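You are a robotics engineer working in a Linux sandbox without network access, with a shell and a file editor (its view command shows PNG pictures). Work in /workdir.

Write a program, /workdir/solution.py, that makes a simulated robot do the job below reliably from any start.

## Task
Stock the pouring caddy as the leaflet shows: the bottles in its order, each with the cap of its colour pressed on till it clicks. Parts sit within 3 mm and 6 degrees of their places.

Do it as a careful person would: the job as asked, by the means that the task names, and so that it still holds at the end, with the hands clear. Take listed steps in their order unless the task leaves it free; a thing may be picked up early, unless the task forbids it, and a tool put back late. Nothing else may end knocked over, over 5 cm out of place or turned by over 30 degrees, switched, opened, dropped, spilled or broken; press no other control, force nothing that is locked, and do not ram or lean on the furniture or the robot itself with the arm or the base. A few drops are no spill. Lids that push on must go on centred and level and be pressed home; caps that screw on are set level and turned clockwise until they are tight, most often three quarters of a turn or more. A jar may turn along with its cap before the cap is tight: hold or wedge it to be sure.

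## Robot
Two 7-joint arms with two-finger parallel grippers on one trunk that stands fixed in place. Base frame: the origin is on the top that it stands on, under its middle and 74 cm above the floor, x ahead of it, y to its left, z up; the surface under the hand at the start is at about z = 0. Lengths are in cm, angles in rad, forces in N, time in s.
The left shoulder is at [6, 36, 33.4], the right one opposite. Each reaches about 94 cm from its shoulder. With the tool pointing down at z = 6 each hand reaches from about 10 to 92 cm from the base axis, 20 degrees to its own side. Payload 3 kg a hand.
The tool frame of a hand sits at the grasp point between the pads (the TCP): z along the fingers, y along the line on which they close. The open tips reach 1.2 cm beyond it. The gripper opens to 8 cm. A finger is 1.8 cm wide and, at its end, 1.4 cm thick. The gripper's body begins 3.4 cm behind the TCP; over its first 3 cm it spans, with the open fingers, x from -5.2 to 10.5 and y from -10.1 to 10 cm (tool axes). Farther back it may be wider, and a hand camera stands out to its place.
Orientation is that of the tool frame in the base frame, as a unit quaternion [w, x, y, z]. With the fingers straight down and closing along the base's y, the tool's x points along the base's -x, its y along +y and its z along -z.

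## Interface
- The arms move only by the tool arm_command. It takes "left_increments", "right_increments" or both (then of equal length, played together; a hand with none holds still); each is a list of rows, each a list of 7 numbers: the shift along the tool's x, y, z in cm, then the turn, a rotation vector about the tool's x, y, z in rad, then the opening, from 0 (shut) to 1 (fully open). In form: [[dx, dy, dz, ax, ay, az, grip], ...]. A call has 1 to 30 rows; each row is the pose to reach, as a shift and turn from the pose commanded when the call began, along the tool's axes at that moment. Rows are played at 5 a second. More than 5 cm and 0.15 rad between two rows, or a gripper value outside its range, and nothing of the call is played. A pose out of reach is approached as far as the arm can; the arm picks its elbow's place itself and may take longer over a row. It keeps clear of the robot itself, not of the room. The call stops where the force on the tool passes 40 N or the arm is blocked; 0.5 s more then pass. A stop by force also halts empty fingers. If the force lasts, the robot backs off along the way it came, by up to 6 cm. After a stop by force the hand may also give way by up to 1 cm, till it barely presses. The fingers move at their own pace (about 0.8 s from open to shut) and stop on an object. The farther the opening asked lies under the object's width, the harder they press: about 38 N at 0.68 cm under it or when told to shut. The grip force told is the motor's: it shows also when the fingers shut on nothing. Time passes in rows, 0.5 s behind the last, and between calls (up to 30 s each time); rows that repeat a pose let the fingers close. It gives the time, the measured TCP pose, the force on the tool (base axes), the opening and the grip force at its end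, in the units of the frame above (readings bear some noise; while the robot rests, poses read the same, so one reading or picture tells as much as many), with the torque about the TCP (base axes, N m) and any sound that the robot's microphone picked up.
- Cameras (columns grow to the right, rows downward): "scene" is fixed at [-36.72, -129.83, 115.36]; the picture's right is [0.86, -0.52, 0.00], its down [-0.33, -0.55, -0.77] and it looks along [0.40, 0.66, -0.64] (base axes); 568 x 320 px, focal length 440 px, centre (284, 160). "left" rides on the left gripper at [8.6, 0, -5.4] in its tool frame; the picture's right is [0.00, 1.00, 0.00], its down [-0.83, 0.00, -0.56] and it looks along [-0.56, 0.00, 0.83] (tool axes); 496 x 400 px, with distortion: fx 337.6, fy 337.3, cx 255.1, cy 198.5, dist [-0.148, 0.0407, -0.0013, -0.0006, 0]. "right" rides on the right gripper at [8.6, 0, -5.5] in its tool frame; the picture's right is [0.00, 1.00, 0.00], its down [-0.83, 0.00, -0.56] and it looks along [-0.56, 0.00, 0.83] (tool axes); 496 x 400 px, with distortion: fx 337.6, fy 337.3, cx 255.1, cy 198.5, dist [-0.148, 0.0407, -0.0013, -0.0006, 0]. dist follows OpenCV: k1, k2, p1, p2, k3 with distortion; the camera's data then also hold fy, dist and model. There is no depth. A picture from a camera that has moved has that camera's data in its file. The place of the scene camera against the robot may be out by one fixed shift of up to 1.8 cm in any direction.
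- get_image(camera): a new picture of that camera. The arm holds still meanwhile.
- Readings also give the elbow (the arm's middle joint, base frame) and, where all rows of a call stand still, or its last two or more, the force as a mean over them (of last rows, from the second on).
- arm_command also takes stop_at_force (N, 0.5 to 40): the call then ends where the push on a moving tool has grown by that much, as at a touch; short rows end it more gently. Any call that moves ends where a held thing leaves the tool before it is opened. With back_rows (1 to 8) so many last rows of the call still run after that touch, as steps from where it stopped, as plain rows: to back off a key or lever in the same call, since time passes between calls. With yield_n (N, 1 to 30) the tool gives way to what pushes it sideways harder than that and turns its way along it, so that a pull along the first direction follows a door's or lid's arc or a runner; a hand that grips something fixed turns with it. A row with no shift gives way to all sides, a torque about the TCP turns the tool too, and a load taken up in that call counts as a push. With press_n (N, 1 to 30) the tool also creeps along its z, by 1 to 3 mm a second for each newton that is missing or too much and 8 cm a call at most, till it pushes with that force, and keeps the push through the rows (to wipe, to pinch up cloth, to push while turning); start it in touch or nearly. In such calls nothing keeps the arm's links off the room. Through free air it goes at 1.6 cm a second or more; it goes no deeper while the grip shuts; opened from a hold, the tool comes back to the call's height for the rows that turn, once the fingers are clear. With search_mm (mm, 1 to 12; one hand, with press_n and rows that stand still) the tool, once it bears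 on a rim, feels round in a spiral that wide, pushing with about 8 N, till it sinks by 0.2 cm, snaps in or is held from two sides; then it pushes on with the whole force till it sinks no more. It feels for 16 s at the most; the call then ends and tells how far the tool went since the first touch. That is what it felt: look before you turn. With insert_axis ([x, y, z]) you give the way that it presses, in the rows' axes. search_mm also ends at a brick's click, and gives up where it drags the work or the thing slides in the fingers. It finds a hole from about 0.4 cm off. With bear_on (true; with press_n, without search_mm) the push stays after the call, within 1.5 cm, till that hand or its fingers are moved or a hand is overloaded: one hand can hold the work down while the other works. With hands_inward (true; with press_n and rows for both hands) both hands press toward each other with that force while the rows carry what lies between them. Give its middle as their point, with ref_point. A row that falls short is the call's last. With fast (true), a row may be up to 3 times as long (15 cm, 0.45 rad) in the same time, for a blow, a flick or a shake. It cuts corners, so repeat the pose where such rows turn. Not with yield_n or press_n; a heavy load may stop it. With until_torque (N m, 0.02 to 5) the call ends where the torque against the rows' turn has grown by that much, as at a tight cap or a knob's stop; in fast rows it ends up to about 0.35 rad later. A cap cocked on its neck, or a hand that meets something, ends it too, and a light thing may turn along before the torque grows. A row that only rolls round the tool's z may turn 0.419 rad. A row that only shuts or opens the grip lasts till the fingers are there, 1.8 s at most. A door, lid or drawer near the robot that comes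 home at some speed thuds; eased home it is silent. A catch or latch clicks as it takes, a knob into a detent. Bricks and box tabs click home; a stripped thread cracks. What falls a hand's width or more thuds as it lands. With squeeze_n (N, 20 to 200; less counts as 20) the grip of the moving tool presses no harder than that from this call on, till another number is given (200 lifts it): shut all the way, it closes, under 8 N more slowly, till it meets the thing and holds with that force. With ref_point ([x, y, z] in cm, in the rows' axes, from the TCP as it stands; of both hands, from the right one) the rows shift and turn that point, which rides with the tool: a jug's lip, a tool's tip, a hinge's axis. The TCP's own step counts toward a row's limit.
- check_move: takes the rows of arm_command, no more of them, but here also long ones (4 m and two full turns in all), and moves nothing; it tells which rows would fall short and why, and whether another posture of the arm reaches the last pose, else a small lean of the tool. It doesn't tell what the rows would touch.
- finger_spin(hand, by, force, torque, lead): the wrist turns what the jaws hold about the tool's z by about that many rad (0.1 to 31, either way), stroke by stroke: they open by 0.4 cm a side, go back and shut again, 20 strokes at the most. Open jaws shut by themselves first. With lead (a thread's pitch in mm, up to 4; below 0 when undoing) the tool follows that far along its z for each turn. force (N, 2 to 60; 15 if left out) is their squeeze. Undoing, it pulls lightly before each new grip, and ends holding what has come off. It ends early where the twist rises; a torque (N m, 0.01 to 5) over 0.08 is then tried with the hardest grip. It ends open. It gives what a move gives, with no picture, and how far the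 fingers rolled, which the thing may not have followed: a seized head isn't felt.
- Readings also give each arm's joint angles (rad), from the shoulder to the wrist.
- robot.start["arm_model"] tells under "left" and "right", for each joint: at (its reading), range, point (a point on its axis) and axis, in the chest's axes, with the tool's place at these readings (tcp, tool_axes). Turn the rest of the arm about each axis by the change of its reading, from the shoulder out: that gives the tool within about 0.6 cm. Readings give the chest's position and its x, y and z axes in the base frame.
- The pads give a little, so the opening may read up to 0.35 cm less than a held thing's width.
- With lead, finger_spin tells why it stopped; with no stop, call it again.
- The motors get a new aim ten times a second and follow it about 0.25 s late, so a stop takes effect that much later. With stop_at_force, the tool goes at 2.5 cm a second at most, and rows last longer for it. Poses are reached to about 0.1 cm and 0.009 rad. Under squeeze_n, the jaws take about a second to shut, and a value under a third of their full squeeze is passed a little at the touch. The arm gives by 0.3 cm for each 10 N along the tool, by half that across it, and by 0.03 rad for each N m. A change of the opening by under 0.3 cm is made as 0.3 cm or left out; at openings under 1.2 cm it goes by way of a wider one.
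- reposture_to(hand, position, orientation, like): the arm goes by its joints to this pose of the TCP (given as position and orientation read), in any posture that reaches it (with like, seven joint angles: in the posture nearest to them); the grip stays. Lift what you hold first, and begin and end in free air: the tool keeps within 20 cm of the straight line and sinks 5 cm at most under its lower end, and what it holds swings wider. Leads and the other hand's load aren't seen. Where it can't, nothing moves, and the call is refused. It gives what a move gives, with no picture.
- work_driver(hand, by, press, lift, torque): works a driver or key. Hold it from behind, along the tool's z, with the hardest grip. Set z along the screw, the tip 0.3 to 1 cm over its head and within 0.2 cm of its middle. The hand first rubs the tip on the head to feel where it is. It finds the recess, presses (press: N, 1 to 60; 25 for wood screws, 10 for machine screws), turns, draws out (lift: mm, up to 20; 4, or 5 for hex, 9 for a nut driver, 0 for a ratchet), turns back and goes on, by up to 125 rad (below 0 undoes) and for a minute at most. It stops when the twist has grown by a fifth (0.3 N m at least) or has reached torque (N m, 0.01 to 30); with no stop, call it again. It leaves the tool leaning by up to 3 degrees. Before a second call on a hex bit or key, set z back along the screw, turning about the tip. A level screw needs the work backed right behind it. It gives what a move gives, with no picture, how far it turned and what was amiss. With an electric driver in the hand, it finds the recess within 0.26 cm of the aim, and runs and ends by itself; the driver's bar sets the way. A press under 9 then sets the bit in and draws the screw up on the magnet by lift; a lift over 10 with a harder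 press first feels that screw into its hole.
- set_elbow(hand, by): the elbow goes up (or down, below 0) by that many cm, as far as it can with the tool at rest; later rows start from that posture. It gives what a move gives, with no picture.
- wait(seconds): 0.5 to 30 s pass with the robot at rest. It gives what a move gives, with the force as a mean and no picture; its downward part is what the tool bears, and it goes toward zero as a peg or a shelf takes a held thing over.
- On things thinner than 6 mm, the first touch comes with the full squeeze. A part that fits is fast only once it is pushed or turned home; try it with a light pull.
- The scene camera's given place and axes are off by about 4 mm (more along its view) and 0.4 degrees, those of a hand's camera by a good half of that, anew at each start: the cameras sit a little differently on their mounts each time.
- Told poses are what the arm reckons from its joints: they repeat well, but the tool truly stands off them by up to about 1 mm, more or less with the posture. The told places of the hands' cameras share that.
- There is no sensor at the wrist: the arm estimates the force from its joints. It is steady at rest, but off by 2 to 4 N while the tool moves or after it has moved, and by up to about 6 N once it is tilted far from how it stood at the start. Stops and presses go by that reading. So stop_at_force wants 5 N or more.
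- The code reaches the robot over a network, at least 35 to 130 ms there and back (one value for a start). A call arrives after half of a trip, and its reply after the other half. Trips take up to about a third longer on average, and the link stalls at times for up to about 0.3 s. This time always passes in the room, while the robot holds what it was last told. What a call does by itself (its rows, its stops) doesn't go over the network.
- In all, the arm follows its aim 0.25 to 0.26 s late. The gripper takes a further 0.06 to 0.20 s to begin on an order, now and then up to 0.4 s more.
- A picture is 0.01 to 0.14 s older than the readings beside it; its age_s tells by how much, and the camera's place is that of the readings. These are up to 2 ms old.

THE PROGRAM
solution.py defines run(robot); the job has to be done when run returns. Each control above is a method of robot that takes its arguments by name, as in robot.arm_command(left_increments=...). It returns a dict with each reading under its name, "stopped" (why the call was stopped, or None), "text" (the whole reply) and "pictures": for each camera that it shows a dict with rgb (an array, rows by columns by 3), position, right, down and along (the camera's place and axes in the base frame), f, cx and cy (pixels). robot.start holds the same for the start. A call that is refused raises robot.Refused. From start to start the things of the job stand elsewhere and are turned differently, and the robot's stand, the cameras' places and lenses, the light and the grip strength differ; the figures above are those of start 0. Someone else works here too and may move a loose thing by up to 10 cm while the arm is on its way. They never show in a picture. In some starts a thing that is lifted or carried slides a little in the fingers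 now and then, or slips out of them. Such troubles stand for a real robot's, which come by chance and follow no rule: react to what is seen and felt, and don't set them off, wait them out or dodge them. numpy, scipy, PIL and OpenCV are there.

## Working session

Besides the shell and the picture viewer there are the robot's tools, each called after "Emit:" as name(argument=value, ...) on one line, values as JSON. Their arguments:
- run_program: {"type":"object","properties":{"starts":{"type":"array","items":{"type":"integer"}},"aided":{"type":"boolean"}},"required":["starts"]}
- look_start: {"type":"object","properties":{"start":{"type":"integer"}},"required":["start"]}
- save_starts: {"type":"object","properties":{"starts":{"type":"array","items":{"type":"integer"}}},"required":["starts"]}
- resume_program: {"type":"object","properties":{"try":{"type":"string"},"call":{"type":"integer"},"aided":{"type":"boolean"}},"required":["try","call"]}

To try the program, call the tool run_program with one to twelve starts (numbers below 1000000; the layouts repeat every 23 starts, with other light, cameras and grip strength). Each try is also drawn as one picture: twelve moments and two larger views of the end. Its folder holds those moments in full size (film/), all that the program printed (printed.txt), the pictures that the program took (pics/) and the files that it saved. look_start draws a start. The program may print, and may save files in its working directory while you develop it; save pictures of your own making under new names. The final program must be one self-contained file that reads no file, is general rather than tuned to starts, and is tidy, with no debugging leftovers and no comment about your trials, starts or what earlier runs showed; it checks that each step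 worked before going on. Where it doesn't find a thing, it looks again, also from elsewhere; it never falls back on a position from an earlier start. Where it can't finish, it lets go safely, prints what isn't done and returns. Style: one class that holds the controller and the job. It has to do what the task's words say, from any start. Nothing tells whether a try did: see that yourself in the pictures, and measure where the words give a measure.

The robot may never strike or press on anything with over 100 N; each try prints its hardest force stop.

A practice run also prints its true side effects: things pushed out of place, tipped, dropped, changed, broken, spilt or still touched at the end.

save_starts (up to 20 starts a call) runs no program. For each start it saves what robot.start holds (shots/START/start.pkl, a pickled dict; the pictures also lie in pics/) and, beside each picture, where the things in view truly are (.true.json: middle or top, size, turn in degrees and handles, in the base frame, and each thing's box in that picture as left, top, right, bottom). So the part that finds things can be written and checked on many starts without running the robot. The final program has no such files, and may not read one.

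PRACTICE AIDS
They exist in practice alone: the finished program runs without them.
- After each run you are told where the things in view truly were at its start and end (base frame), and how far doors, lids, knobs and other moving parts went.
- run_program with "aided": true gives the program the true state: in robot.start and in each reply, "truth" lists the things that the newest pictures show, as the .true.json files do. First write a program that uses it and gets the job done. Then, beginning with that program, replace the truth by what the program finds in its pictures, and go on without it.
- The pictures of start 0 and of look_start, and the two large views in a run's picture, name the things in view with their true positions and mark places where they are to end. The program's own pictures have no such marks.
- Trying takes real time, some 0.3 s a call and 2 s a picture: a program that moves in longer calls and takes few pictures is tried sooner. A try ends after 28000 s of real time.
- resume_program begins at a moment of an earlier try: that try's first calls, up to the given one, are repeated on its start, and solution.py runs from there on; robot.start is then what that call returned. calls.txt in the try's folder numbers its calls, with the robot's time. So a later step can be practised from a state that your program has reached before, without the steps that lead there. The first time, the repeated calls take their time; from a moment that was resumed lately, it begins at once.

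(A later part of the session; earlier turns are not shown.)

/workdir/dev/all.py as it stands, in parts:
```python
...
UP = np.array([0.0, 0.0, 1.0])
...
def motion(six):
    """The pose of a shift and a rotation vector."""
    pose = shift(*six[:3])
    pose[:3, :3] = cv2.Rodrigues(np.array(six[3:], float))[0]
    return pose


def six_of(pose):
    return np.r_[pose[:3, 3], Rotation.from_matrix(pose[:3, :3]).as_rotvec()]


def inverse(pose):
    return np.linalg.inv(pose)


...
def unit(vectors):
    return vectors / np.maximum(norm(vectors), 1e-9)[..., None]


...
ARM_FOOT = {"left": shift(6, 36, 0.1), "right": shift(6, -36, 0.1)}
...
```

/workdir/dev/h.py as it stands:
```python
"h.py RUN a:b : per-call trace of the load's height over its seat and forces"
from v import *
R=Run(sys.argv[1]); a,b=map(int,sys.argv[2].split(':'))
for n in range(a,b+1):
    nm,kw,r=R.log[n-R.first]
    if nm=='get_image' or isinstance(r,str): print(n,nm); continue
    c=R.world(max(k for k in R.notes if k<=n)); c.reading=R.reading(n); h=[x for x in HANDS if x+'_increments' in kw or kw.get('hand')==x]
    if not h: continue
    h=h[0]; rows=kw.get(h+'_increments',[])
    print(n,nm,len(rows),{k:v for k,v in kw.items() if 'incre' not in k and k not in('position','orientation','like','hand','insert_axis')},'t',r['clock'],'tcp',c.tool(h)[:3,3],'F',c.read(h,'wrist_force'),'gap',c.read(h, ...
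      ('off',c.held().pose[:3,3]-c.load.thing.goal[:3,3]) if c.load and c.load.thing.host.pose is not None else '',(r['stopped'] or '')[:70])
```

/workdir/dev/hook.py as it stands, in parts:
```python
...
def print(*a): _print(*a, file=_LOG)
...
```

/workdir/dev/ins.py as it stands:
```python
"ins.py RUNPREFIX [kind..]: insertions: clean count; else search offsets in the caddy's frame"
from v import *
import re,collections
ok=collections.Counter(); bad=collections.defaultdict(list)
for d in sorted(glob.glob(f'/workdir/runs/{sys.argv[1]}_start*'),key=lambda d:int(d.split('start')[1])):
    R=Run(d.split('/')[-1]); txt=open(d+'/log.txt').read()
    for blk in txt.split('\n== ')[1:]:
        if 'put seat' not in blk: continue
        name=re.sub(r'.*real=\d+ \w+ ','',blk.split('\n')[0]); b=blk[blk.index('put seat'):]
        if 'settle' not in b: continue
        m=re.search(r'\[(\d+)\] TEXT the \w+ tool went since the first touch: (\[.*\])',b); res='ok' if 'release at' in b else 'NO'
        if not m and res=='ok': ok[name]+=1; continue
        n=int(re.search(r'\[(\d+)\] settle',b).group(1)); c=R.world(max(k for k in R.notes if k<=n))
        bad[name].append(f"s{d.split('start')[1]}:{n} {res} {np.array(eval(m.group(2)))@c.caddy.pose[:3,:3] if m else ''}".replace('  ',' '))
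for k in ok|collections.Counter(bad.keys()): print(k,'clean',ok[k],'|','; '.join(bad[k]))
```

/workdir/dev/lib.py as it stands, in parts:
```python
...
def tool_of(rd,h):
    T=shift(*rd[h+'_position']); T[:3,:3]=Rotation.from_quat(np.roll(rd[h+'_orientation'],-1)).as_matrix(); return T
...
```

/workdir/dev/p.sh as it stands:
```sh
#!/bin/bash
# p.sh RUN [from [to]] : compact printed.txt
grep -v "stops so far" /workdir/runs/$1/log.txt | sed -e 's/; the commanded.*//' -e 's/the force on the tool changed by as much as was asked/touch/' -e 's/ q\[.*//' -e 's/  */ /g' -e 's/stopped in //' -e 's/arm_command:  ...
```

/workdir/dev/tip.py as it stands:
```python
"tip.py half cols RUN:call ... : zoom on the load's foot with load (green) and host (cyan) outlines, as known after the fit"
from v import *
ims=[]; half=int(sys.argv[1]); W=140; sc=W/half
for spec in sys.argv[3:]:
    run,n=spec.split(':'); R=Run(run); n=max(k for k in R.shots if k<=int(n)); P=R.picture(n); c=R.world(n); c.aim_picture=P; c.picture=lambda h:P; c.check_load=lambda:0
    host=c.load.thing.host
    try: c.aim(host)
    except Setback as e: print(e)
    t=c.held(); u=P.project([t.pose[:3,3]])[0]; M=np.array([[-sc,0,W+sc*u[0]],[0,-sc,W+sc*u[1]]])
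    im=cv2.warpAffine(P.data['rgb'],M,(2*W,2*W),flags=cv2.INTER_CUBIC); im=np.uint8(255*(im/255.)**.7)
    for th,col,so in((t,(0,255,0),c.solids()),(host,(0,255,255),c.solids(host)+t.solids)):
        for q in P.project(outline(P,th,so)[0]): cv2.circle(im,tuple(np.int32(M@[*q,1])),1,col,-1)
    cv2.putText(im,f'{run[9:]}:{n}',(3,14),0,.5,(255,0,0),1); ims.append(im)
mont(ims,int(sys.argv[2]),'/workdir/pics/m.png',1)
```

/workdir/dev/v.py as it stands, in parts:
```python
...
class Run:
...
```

View /workdir/pics/m.png

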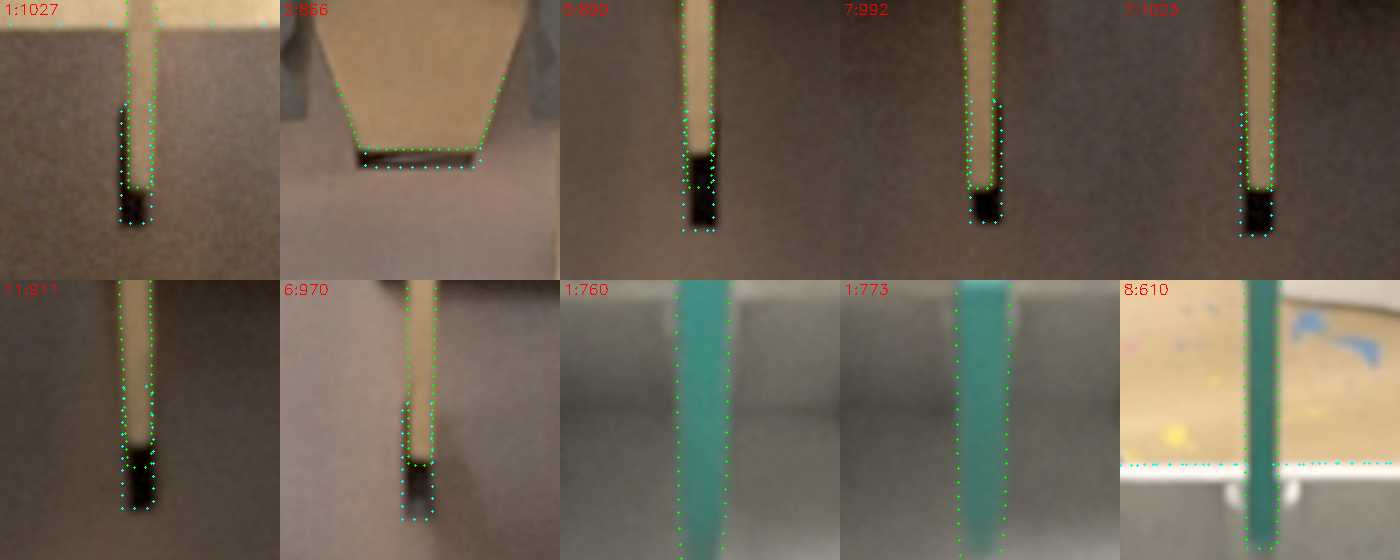

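```bash
cd /workdir/dev && export OMP_NUM_THREADS=1 OPENBLAS_NUM_THREADS=1
cat > t30.py <<'E'
from v import *
import re
D=[]
for d in sorted(glob.glob('/workdir/runs/014_start*')):
    R=Run(d.split('/')[-1]); rd={}
    for i,(n,k,r) in enumerate(R.log):
        if n=='arm_command' and isinstance(r,dict) and k.get('stop_at_force')==7 and R.log[i+1][1].get('search_mm'):
            h='left' if 'left_increments' in k else 'right'; A,B=tool_of(rd,h),tool_of(r,h); want=A@motion(k[h+'_increments'][-1][:6]); e=(B-want)[:3,3]; out=unit((A-ARM_FOOT[h])[:3,3]*(1,1,0))
            D.append([e@out,e@np.cross(UP,out),*(Rotation.from_matrix(B[:3,:3]@A[:3,:3].T).as_rotvec()@np.c_[out,np.cross(UP,out)]*57.3),r[h+'_wrist_force'][2]-rd[h+'_wrist_force'][2]])
        if isinstance(r,dict): rd.update(r)
D=np.array(D); print(len(D),'radial, tangential, rot(deg) x2, dFz',np.percentile(D,[10,50,90],axis=0))
D=[]
for d in sorted(glob.glob('/workdir/runs/014_start*')):
    R=Run(d.split('/')[-1]); rd={}
    for i,(n,k,r) in enumerate(R.log):
        if n=='arm_command' and isinstance(r,dict) and k.get('stop_at_force')==7 and not r['stopped'] and 'reach' not in r['text']:
            h='left' if 'left_increments' in k else 'right'
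            if k[h+'_increments'][0][6]>0:
                A,B=tool_of(rd,h),tool_of(r,h); want=A@motion(k[h+'_increments'][-1][:6]); e=(B-want)[:3,3]; out=unit((A-ARM_FOOT[h])[:3,3]*(1,1,0)); D.append([e@out,e@np.cross(UP,out),e[2],*six_of(inverse(want)@B)[3:]*57.3])
        if isinstance(r,dict): rd.update(r)
print(len(D),np.percentile(D,[2,10,50,90,98],axis=0))
E
python3 t30.py; python3 h.py 014_start6 690:696 | cut -c1-220;  python3 h.py 014_start1 905:910 | cut -c1-220; python3 h.py 014_start1 968:973 | cut -c1-220; cd ..; dev/p.sh 014_start6 680 702 | cut -c1-150
```

```text
56 radial, tangential, rot(deg) x2, dFz [[-0.02 -0.04 -0.08 -0.08 -0.55]
 [ 0.03 -0.    0.    0.    0.35]
 [ 0.06  0.05  0.05  0.11  1.45]]
255 [[-0.07 -0.09 -0.07 -0.35 -0.36 -0.35]
 [-0.04 -0.05 -0.05 -0.19 -0.25 -0.26]
 [ 0.01  0.    0.    0.01  0.   -0.  ]
 [ 0.05  0.05  0.06  0.26  0.23  0.21]
 [ 0.08  0.08  0.09  0.38  0.39  0.41]]
691 get_image
692 arm_command 1 {} t 941.5 tcp [28.89  6.99  6.22] F [-2.   1.  -0.4] gap 4.97 20.7 ('off', array([0.02, 0.01, 1.36])) 
693 arm_command 1 {} t 942.3 tcp [28.88  6.91  6.23] F [-2.   1.2 -0.7] gap 4.97 19.8 ('off', array([ 0.01, -0.07,  1.37])) 
694 arm_command 1 {} t 943.1 tcp [28.87  6.98  6.22] F [-2.1  0.5 -0.6] gap 4.97 20.1 ('off', array([-0.  , -0.  ,  1.36])) 
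695 arm_command 4 {'stop_at_force': 7} t 944.2 tcp [28.83  6.95  5.75] F [-1.4  0.8 -0.1] gap 4.97 20.2 ('off', array([-0.04, -0.03,  0.89])) stopped in row 3 (left hand): the force on the tool changed by as much
696 arm_command 2 {'press_n': 8, 'search_mm': 4} t 948.4 tcp [28.76  7.    4.77] F [-2.2 -0.5  0.7] gap 4.97 19.6 ('off', array([-0.12,  0.01, -0.09])) stopped in row 2 (left hand): it sank and bears again, or is held fr
905 get_image
906 arm_command 1 {} t 1427.1 tcp [ 26.04 -10.47   6.19] F [-2.   1.   0.4] gap 4.97 17.6 ('off', array([-0.02,  0.06,  1.33])) 
907 arm_command 4 {'stop_at_force': 7} t 1428.4 tcp [ 26.05 -10.47   5.63] F [-1.3  0.7 -0.1] gap 4.97 17.5 ('off', array([-0.  ,  0.07,  0.78])) stopped in row 4 (right hand): the force on the tool changed by as muc
908 arm_command 2 {'press_n': 8, 'search_mm': 4} t 1446.7 tcp [ 26.17 -11.11   4.63] F [ 0.7 -3.   5.8] gap 4.97 17.9 ('off', array([ 0.1 , -0.58, -0.23])) 
909 arm_command 1 {'stop_at_force': 7} t 1447.5 tcp [ 26.17 -11.07   4.63] F [ 1.8 -2.6  5.5] gap 4.97 18.1 ('off', array([ 0.1 , -0.55, -0.23])) 
910 arm_command 1 {} t 1448.9 tcp [ 26.17 -11.08   4.63] F [-0.7 -0.4 -0.3] gap 5.97 0.0 ('off', array([ 0.1 , -0.56, -0.24])) 
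968 get_image
969 arm_command 1 {} t 1521.8 tcp [27.45  2.52  7.85] F [-1.4 -1.9 -1.3] gap 3.73 17.6 ('off', array([0.05, 0.03, 2.41])) 
970 arm_command 6 {'stop_at_force': 7} t 1523.1 tcp [27.45  2.47  7.32] F [-1.3 -3.1 -0.7] gap 3.7 17.3 ('off', array([ 0.04, -0.02,  1.88])) stopped in row 3 (right hand): the force on the tool changed by as muc
971 arm_command 2 {'press_n': 8, 'search_mm': 4} t 1530.0 tcp [27.6   2.36  5.5 ] F [-2.7 -1.5 -2.8] gap 3.7 16.7 ('off', array([ 0.18, -0.1 ,  0.06])) stopped in row 2 (right hand): it sank and bears again, or is held f
972 arm_command 1 {'stop_at_force': 7} t 1530.8 tcp [27.59  2.33  5.79] F [-3.2 -0.2 -4.7] gap 3.7 16.5 ('off', array([ 0.16, -0.13,  0.35])) 
973 arm_command 1 {} t 1531.7 tcp [27.59  2.33  5.79] F [-3.2 -0.2 -4.5] gap 4.7 0.1 ('off', array([ 0.16, -0.13,  0.35])) 
 [680] resight black canvas 0.76 d [-0.11 0.02 0. 0. 0. 0.01]
 [681] settle x0 miss [-0.08 0. 0.03] rot [0.45 0.08 -0.08] black canvas err [-0.19 -0.16 0. ] tilt 0
 [683] put seat [27.57 7.08 3.2 ] cost 2.5
 [688] aim [0.56 0.56] gap 4.97 dgrip [0. -0. -0.01] [-0.23 -0.56 0.22] dhost [0.01 -0.08 0. ] black canvas err [-0.23 -0.01 -0.05] tilt 0 brown caddy
 [691] aim [0.72 0.73] gap 4.97 dgrip [0.01 -0. -0. ] [-0.17 -0.07 -0.09] dhost [-0.02 -0.04 0. ] black canvas err [-0.22 -0.07 -0.01] tilt 1 brown ca
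 [694] settle x2 miss [-0.02 -0.03 -0.01] rot [0.06 0.06 0.08] 
 [695] STOP row 3 (left hand): touch
 [696] STOP row 2 (left hand): it sank and bears again, or is held from two sides
 [696] TEXT the left tool went since the first touch: [-0.09, 0.05, -0.92]
 [697] release at [-0.09 0.05 -0.09] F [-2.4 0.2 0.8]
 [702] seated True [0.57 0.48 0.48] [-0.07 0.05 -0.07 0.43 -0.05 0.24] black canvas err [0.03 0.02 0.03] tilt 0
== [702] t=955 real=1027 pink strainer
 [702] pick pink strainer [44.8 2.39 2.65] right lean 0 w4.8 cost 1.5
pink strainer: no free way for the right arm
```

```bash
cd /workdir && wc -l src/*.py dev/*.py
```

```text
   144 src/10_geometry.py
   145 src/20_arms.py
   188 src/30_kit.py
   263 src/40_vision.py
   214 src/50_motion.py
   211 src/60_seeing.py
   240 src/70_handling.py
    84 src/80_job.py
  1489 dev/all.py
    43 dev/base.py
    21 dev/build.py
    10 dev/data.py
    81 dev/dims.py
    30 dev/e1.py
    42 dev/e2.py
    11 dev/h.py
   161 dev/hook.py
    15 dev/ins.py
    18 dev/kin.py
    43 dev/lib.py
    16 dev/lint.py
    21 dev/meas.py
    12 dev/mont.py
    10 dev/q.py
    23 dev/rec.py
    15 dev/sb.py
    31 dev/t1.py
    44 dev/t10.py
    10 dev/t11.py
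    15 dev/t12.py
    20 dev/t13.py
    26 dev/t14.py
    13 dev/t15.py
    20 dev/t16.py
    22 dev/t17.py
    22 dev/t18.py
    21 dev/t19.py
    25 dev/t2.py
    19 dev/t20.py
    20 dev/t21.py
    18 dev/t22.py
    17 dev/t23.py
    12 dev/t24.py
    17 dev/t25.py
    19 dev/t26.py
     7 dev/t27.py
    22 dev/t28.py
    45 dev/t29.py
     8 dev/t3.py
    21 dev/t30.py
    19 dev/t4.py
     7 dev/t5.py
    17 dev/t6.py
     7 dev/t7.py
     9 dev/t8.py
     7 dev/t9.py
    14 dev/tip.py
    41 dev/v.py
    38 dev/x_side.py
    31 dev/x_survey.py
    14 dev/z.py
  4248 total
```

```bash
cd /workdir && cat src/10_geometry.py src/20_arms.py
```

```text
"""Stocks the pouring caddy as its leaflet shows.

Lengths are in cm, angles in rad, forces in N. A pose is a 4 x 4 matrix. The file has four
layers: rigid motions and solids, the arms' geometry, the kit's shapes with the vision that
fits them to pictures, and the class that drives the robot through the job.
"""
import heapq
import itertools
from collections import namedtuple
from contextlib import suppress
from dataclasses import dataclass, field, replace
from functools import cached_property

import cv2
import numpy as np
from scipy import ndimage
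from scipy.spatial.transform import Rotation

# ------------------------------------------------------------------ rigid motions and solids

UP = np.array([0.0, 0.0, 1.0])


def shift(x=0.0, y=0.0, z=0.0):
    pose = np.eye(4)
    pose[:3, 3] = x, y, z
    return pose


def turn(axis, angle):
    """A turn about "x", "y" or "z"; an array of angles gives an array of poses."""
    i, j = {"x": (1, 2), "y": (2, 0), "z": (0, 1)}[axis]
    pose = np.tile(np.eye(4), np.shape(angle) + (1, 1))
    pose[..., i, i] = pose[..., j, j] = np.cos(angle)
    pose[..., j, i] = np.sin(angle)
    pose[..., i, j] = -np.sin(angle)
    return pose


def motion(six):
    """The pose of a shift and a rotation vector."""
    pose = shift(*six[:3])
    pose[:3, :3] = cv2.Rodrigues(np.array(six[3:], float))[0]
    return pose


def six_of(pose):
    return np.r_[pose[:3, 3], Rotation.from_matrix(pose[:3, :3]).as_rotvec()]


def inverse(pose):
    return np.linalg.inv(pose)


def carry(pose, points):
    """Points moved by a pose, or by each of an array of poses."""
    return np.asarray(points, float) @ np.swapaxes(pose[..., :3, :3], -1, -2) + pose[..., None, :3, 3]


def norm(vectors):
    return np.linalg.norm(vectors, axis=-1)


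def unit(vectors):
    return vectors / np.maximum(norm(vectors), 1e-9)[..., None]


def around(count):
    return np.arange(count) * 2 * np.pi / count


def heading(vector):
    return np.arctan2(vector[1], vector[0])


def lean(pose):
    """The angle between a pose's z and the vertical."""
    return np.arccos(np.clip(pose[..., 2, 2], -1, 1))


# A box, or a cylinder about its z, grown all round by pad.
Solid = namedtuple("Solid", "pose half round pad", defaults=(False, 0.0))


def box(low, high, pose=np.eye(4)):
    low, high = np.array(low, float), np.array(high, float)
    return Solid(pose @ shift(*(low + high) / 2), (high - low) / 2)


def drum(radius, low, high, pose=np.eye(4)):
    return box((-radius, -radius, low), (radius, radius, high), pose)._replace(round=True)


def floor_at(level):
    return box((-200, -200, -50), (200, 200, level))


def balls(spheres):
    return [Solid(shift(*sphere[:3]), np.zeros(3), False, sphere[3]) for sphere in spheres]


class Solids:
    """A set of solids that answers distance and line-of-sight questions."""
    FAR = 5.0

    def __init__(self, solids):
        poses, self.half, self.round, self.pad = (np.array(column) for column in zip(*solids))
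        self.axes, self.middle = poses[:, :3, :3], poses[:, :3, 3]
        self.bound = norm(self.half) + self.pad

    def room(self, centres, radii):
        """The least gap to the solids, up to FAR, for each row of spheres."""
        points = centres.reshape(-1, 3)
        radii = np.broadcast_to(radii, centres.shape[:-1]).ravel()
        apart = (points ** 2).sum(1)[:, None] + (self.middle ** 2).sum(1) - 2 * points @ self.middle.T
        i, j = np.nonzero(apart < (radii[:, None] + self.bound + self.FAR) ** 2)
        local = np.abs(np.einsum("nab,na->nb", self.axes[j], points[i] - self.middle[j]))
        out = local - self.half[j]
        is_round = self.round[j]
        out[is_round, 0] = norm(local[is_round, :2]) - self.half[j[is_round], 0]
        out[is_round, 1] = -99.0
        gaps = norm(np.maximum(out, 0)) + np.minimum(out.max(1), 0) - self.pad[j] - radii[i]
        least = np.full(len(centres), self.FAR)
        np.minimum.at(least, i // centres.shape[1], gaps)
        return least

    def hide(self, eye, points, grow=0.0):
        """Which points the solids hide from the eye."""
        rays = points - eye
        to_middle = self.middle - eye
        along = np.clip(rays @ to_middle.T / (rays ** 2).sum(1)[:, None], 0, 1)
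        miss = (to_middle ** 2).sum(1) - 2 * along * (rays @ to_middle.T) + along ** 2 * (rays ** 2).sum(1)[:, None]
        i, j = np.nonzero(miss < (self.bound + grow) ** 2)
        start = np.einsum("nab,na->nb", self.axes[j], -to_middle[j])
        way = np.einsum("nab,na->nb", self.axes[j], rays[i]) + 1e-9
        half = self.half[j] + (self.pad[j] + grow)[:, None]
        ends = np.sort([(-half - start) / way, (half - start) / way], axis=0)
        enter, leave = np.maximum(ends[0].max(1), 0), np.minimum(ends[1].min(1), 1)
        nearest = np.clip(-(start * way)[:, :2].sum(1) / (way[:, :2] ** 2).sum(1), enter, leave)
        off_axis = norm(start[:, :2] + nearest[:, None] * way[:, :2])
        hit = (enter < leave) & (~self.round[j] | (off_axis < half[:, 0]))
        return np.bincount(i[hit], minlength=len(points)) > 0


# ---------------------------------------------------------------------------------- the arms

HANDS = ("left", "right")
OTHER = {"left": "right", "right": "left"}
ARM_FOOT = {"left": shift(6, 36, 0.1), "right": shift(6, -36, 0.1)}
# Each link's frame in that of the link before, and how joint readings map to their turns.
LINK_STEPS = [shift(*offset) @ turn("x", twist * np.pi / 2) for offset, twist in (
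    ((0, 0, 33.3), 0), ((0, 0, 0), -1), ((0, -31.6, 0), 1), ((8.25, 0, 0), 1),
    ((-8.25, 38.4, 0), -1), ((0, 0, 0), 1), ((8.8, 0, 0), 1))]
JOINT_SIGN = {"left": np.array([-1, 1, -1, -1, -1, -1, -1]), "right": np.array([1, 1, 1, -1, 1, -1, 1])}
JOINT_ZERO = {"left": np.pi * np.array([0, 0, 0, 0, 0, 1, -0.25]), "right": np.pi * np.array([0, 0, 0, 0, 0, 1, 0.25])}
TOOL_STEP = {"left": shift(z=20.72) @ turn("z", 1.25 * np.pi), "right": shift(z=20.72) @ turn("z", 0.75 * np.pi)}
JOINT_LOW = np.array([-2.86, -1.72, -2.86, 0.45, -2.86, -0.57, -3.64])
JOINT_HIGH = np.array([2.86, 1.72, 2.86, 3.03, 2.86, 2.45, 2.07])
# Out of the way, pointing sideways, with the shoulder's housing set along x or along y.
PARKS = np.array([[-1.3, -0.1, 0, 1.9, 0, 1.3, -0.8], [0, -0.2, -1.4, 1.9, 0, 1.3, -0.8]])
DOWN = turn("y", np.pi)
CAMERA = shift(8.57, 0, -5.54) @ turn("y", -0.5974) @ turn("z", np.pi / 2)
FULL_GAP = 8.0


def beads(start, end, radius, count):
    return [(*point, radius) for point in np.linspace(start, end, count)]


LINK_SPHERES = {
    1: beads((0, 0, -18), (0, 0, -11), 5.8, 3) + beads((0, -2, -7), (0, -7, 0), 6.0, 3),
    2: beads((0, 0, 7), (0, -7, 2), 6.0, 3) + beads((0, -11, 0), (0, -19, 0), 5.8, 3),
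    3: beads((0, 0, -12), (0, 0, -8), 5.8, 2) + beads((3, 2, -4), (8.25, 6, 0), 5.8, 3),
    4: beads((0, 0, 6), (-5, 4, 2), 5.8, 3) + beads((-8.25, 8, 0), (-8.25, 12, 0), 5.8, 2),
    5: (beads((0, 0, -26), (0, 2, -20), 5.8, 3) + beads((0, 6, -16), (0, 8, -5), 4.2, 4)
        + beads((0, 4, 0), (0, 7.5, 0), 5.2, 2)),
    6: beads((0, 0, -1), (5, 0, 0), 5.3, 2) + beads((8.8, -2, 0), (8.8, 4, 0), 4.9, 3)}
HAND_SPHERES = np.array(
    beads((0, 0, -13.3), (0, 0, -16), 4.6, 2) + beads((0, -7, -13.3), (0, 7, -13.3), 2.7, 5)
    + [bead for z in (-5.8, -8.0, -10.0) for bead in beads((0, -8, z), (0, 8, z), 2.4, 9)]
    + [bead for x in (-1.1, 1.1) for bead in beads((x, -9.2, -4.45), (x, 9.2, -4.45), 1.05, 13)]
    + [bead for y in (-0.9, 0.9) for bead in beads((-4.3, y, -5.2), (-4.3, y, -7.4), 1.15, 3)]
    + beads((3.5, 0, -9.1), (7.2, 0, -7.6), 0.9, 3) + [(9.2, 0, -6.6, 2.2)])
FINGER_SPHERES = np.array(
    [(x, y, z, 0.48) for x in (-0.45, 0.45) for y in (0.48, 0.95) for z in (0.72, -0.05)]
    + [(x, y, z, r) for x in (-0.4, 0.4) for y, z, r in ((1.4, -1.0, 0.6), (1.9, -1.9, 0.7))] + [(0, 1.8, -2.8, 1.0)])
# The arms' feet and columns, and the camera mast between them.
TRUNK = [solid for foot in ARM_FOOT.values() for solid in (
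    drum(7.3, 0, 4, foot), drum(6.1, 0, 20, foot),
    box((-15.5, -9.5, 0), (1, 9.5, 1.5), foot), box((-14, -7.5, 0), (0, 7.5, 11), foot))] + [
    drum(4.9, 0, 8), box((-11, -2.8, 8), (7.5, 2.8, 11.2)), box((-45, -2.5, 11), (2.5, 2.5, 110))]


def link_frames(hand, postures):
    """For each posture the frames of the seven links (1 to 7) and of the tool (8)."""
    angles = np.atleast_2d(postures) * JOINT_SIGN[hand] + JOINT_ZERO[hand]
    turns = turn("z", angles)
    frames = [np.broadcast_to(ARM_FOOT[hand], (len(angles), 4, 4))]
    for joint, step in enumerate(LINK_STEPS):
        frames.append(frames[-1] @ step @ turns[:, joint])
    return np.stack(frames + [frames[-1] @ TOOL_STEP[hand]], axis=1)


def tool_at(hand, posture):
    return link_frames(hand, posture)[0, 8]


def link_spheres(frames, links):
    spheres = [np.array(LINK_SPHERES[link]) for link in links]
    centres = [carry(frames[:, link], own[:, :3]) for link, own in zip(links, spheres)]
    return np.concatenate(centres, axis=1), np.concatenate(spheres)[:, 3]


def hand_spheres(gap):
    finger = FINGER_SPHERES + (0, gap / 2, 0, 0)
    return np.vstack([HAND_SPHERES, finger, finger * (1, -1, 1, 1)])


def arm_solids(hand, posture, with_hand=True):
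    frames = link_frames(hand, posture)
    centres, radii = link_spheres(frames, LINK_SPHERES)
    gripper = [box((-5.3, -10.3, -18), (11, 10.3, 1.2), frames[0, 8])] if with_hand else []
    return balls(np.c_[centres[0], radii]) + gripper


def finger_solids(tool, gap):
    return [box(low, high, tool @ turn("z", side) @ shift(y=gap / 2)) for side in (0, np.pi) for low, high in (
        ((-0.9, 0, -0.55), (0.9, 1.4, 1.2)), ((-1, 0.7, -1.6), (1, 2.3, -0.55)), ((-1.05, 0, -3.4), (1.05, 2.7, -1.6)))]


def limit_room(postures):
    return np.minimum(postures - JOINT_LOW, JOINT_HIGH - postures)


def solve_postures(hand, tools, steps=65):
    """The postures that reach each tool pose, sampled over the last joint: (postures, pose index)."""
    last = np.linspace(-2.8, 2.8, steps)
    wrist = (tools @ inverse(TOOL_STEP[hand]))[:, None] @ inverse(LINK_STEPS[6] @ turn("z", last))
    index, last = np.repeat(np.arange(len(tools)), steps), np.tile(last, len(tools))
    wrist = wrist.reshape(-1, 4, 4)
    shoulder = np.einsum("nab,na->nb", wrist[:, :3, :3], (ARM_FOOT[hand] @ LINK_STEPS[0])[:3, 3] - wrist[:, :3, 3])
    upper, fore = np.hypot(31.6, 8.25), np.hypot(38.4, 8.25)
    with np.errstate(invalid="ignore"):
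        elbow = (np.arccos((upper ** 2 + fore ** 2 - norm(shoulder) ** 2) / (2 * upper * fore))
                 - np.pi - np.arctan(8.25 / 31.6) - np.arctan(8.25 / 38.4))
        across = 8.25 - 8.25 * np.cos(elbow) - 31.6 * np.sin(elbow)
        along = 8.25 * np.sin(elbow) - 31.6 * np.cos(elbow) - 38.4
        roll = np.arcsin(shoulder[:, 2] / across)
    real = np.isfinite(roll)
    index, last, wrist, shoulder, elbow, across, along, roll = (
        values[real] for values in (index, last, wrist, shoulder, elbow, across, along, roll))
    found = []
    for fifth in (roll, np.pi - roll):
        sixth = np.arctan2(along, across * np.cos(fifth)) - np.arctan2(shoulder[:, 1], shoulder[:, 0])
        chain = LINK_STEPS[3] @ turn("z", elbow) @ LINK_STEPS[4] @ turn("z", fifth) @ LINK_STEPS[5] @ turn("z", sixth)
        axes = wrist[:, :3, :3] @ np.swapaxes(chain[:, :3, :3], 1, 2)
        for side in (1, -1):
            found.append(np.c_[np.arctan2(side * axes[:, 1, 2], side * axes[:, 0, 2]), side * lean(axes),
                               np.arctan2(side * axes[:, 2, 1], -side * axes[:, 2, 0]), elbow, fifth, sixth, last])
    middle = (JOINT_LOW + JOINT_HIGH) / 2
    postures = ((np.vstack(found) - JOINT_ZERO[hand]) * JOINT_SIGN[hand] - middle + np.pi) % (2 * np.pi) - np.pi + middle
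    allowed = limit_room(postures).min(1) > 0.04
    return postures[allowed], np.tile(index, 4)[allowed]


def posture_cost(postures, start):
    """Low for postures that are near the start, far from the limits and not contorted."""
    return (0.5 * np.abs(postures - start).max(-1) + 1.5 * np.exp(-limit_room(postures) / 0.12).sum(-1)
            + np.abs(postures) @ (0.05, 0.1, 0.25, 0, 0.15, 0, 0))


def shifted(hand, postures, offsets):
    """For each posture those through which the tool shifts by the offsets in turn, and how many it can follow."""
    start, path, sound = link_frames(hand, postures)[:, 8], [], []
    for offset in offsets:
        for _ in range(2):
            frames = link_frames(hand, postures)
            tools = frames[:, 8]
            twist = np.cross(tools[:, :3, :3], start[:, :3, :3], axis=1).sum(2) / 2
            error = np.c_[((start - tools)[:, :3, 3] + offset) / 100, twist]
            axes = frames[:, 1:8, :3, 2] * JOINT_SIGN[hand][:, None]
            levers = np.dstack([np.cross(axes, tools[:, None, :3, 3] - frames[:, 1:8, :3, 3]) / 100, axes])
            step = (levers @ np.linalg.solve(np.swapaxes(levers, 1, 2) @ levers + 1e-4 * np.eye(6), error[..., None]))[..., 0]
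            postures = postures + step
        path.append(postures)
        sound.append((np.abs(step).max(1) < 0.02) & (limit_room(postures).min(1) > 0.03))
    return np.stack(path, axis=1), np.cumprod(sound, axis=0).sum(0)
```

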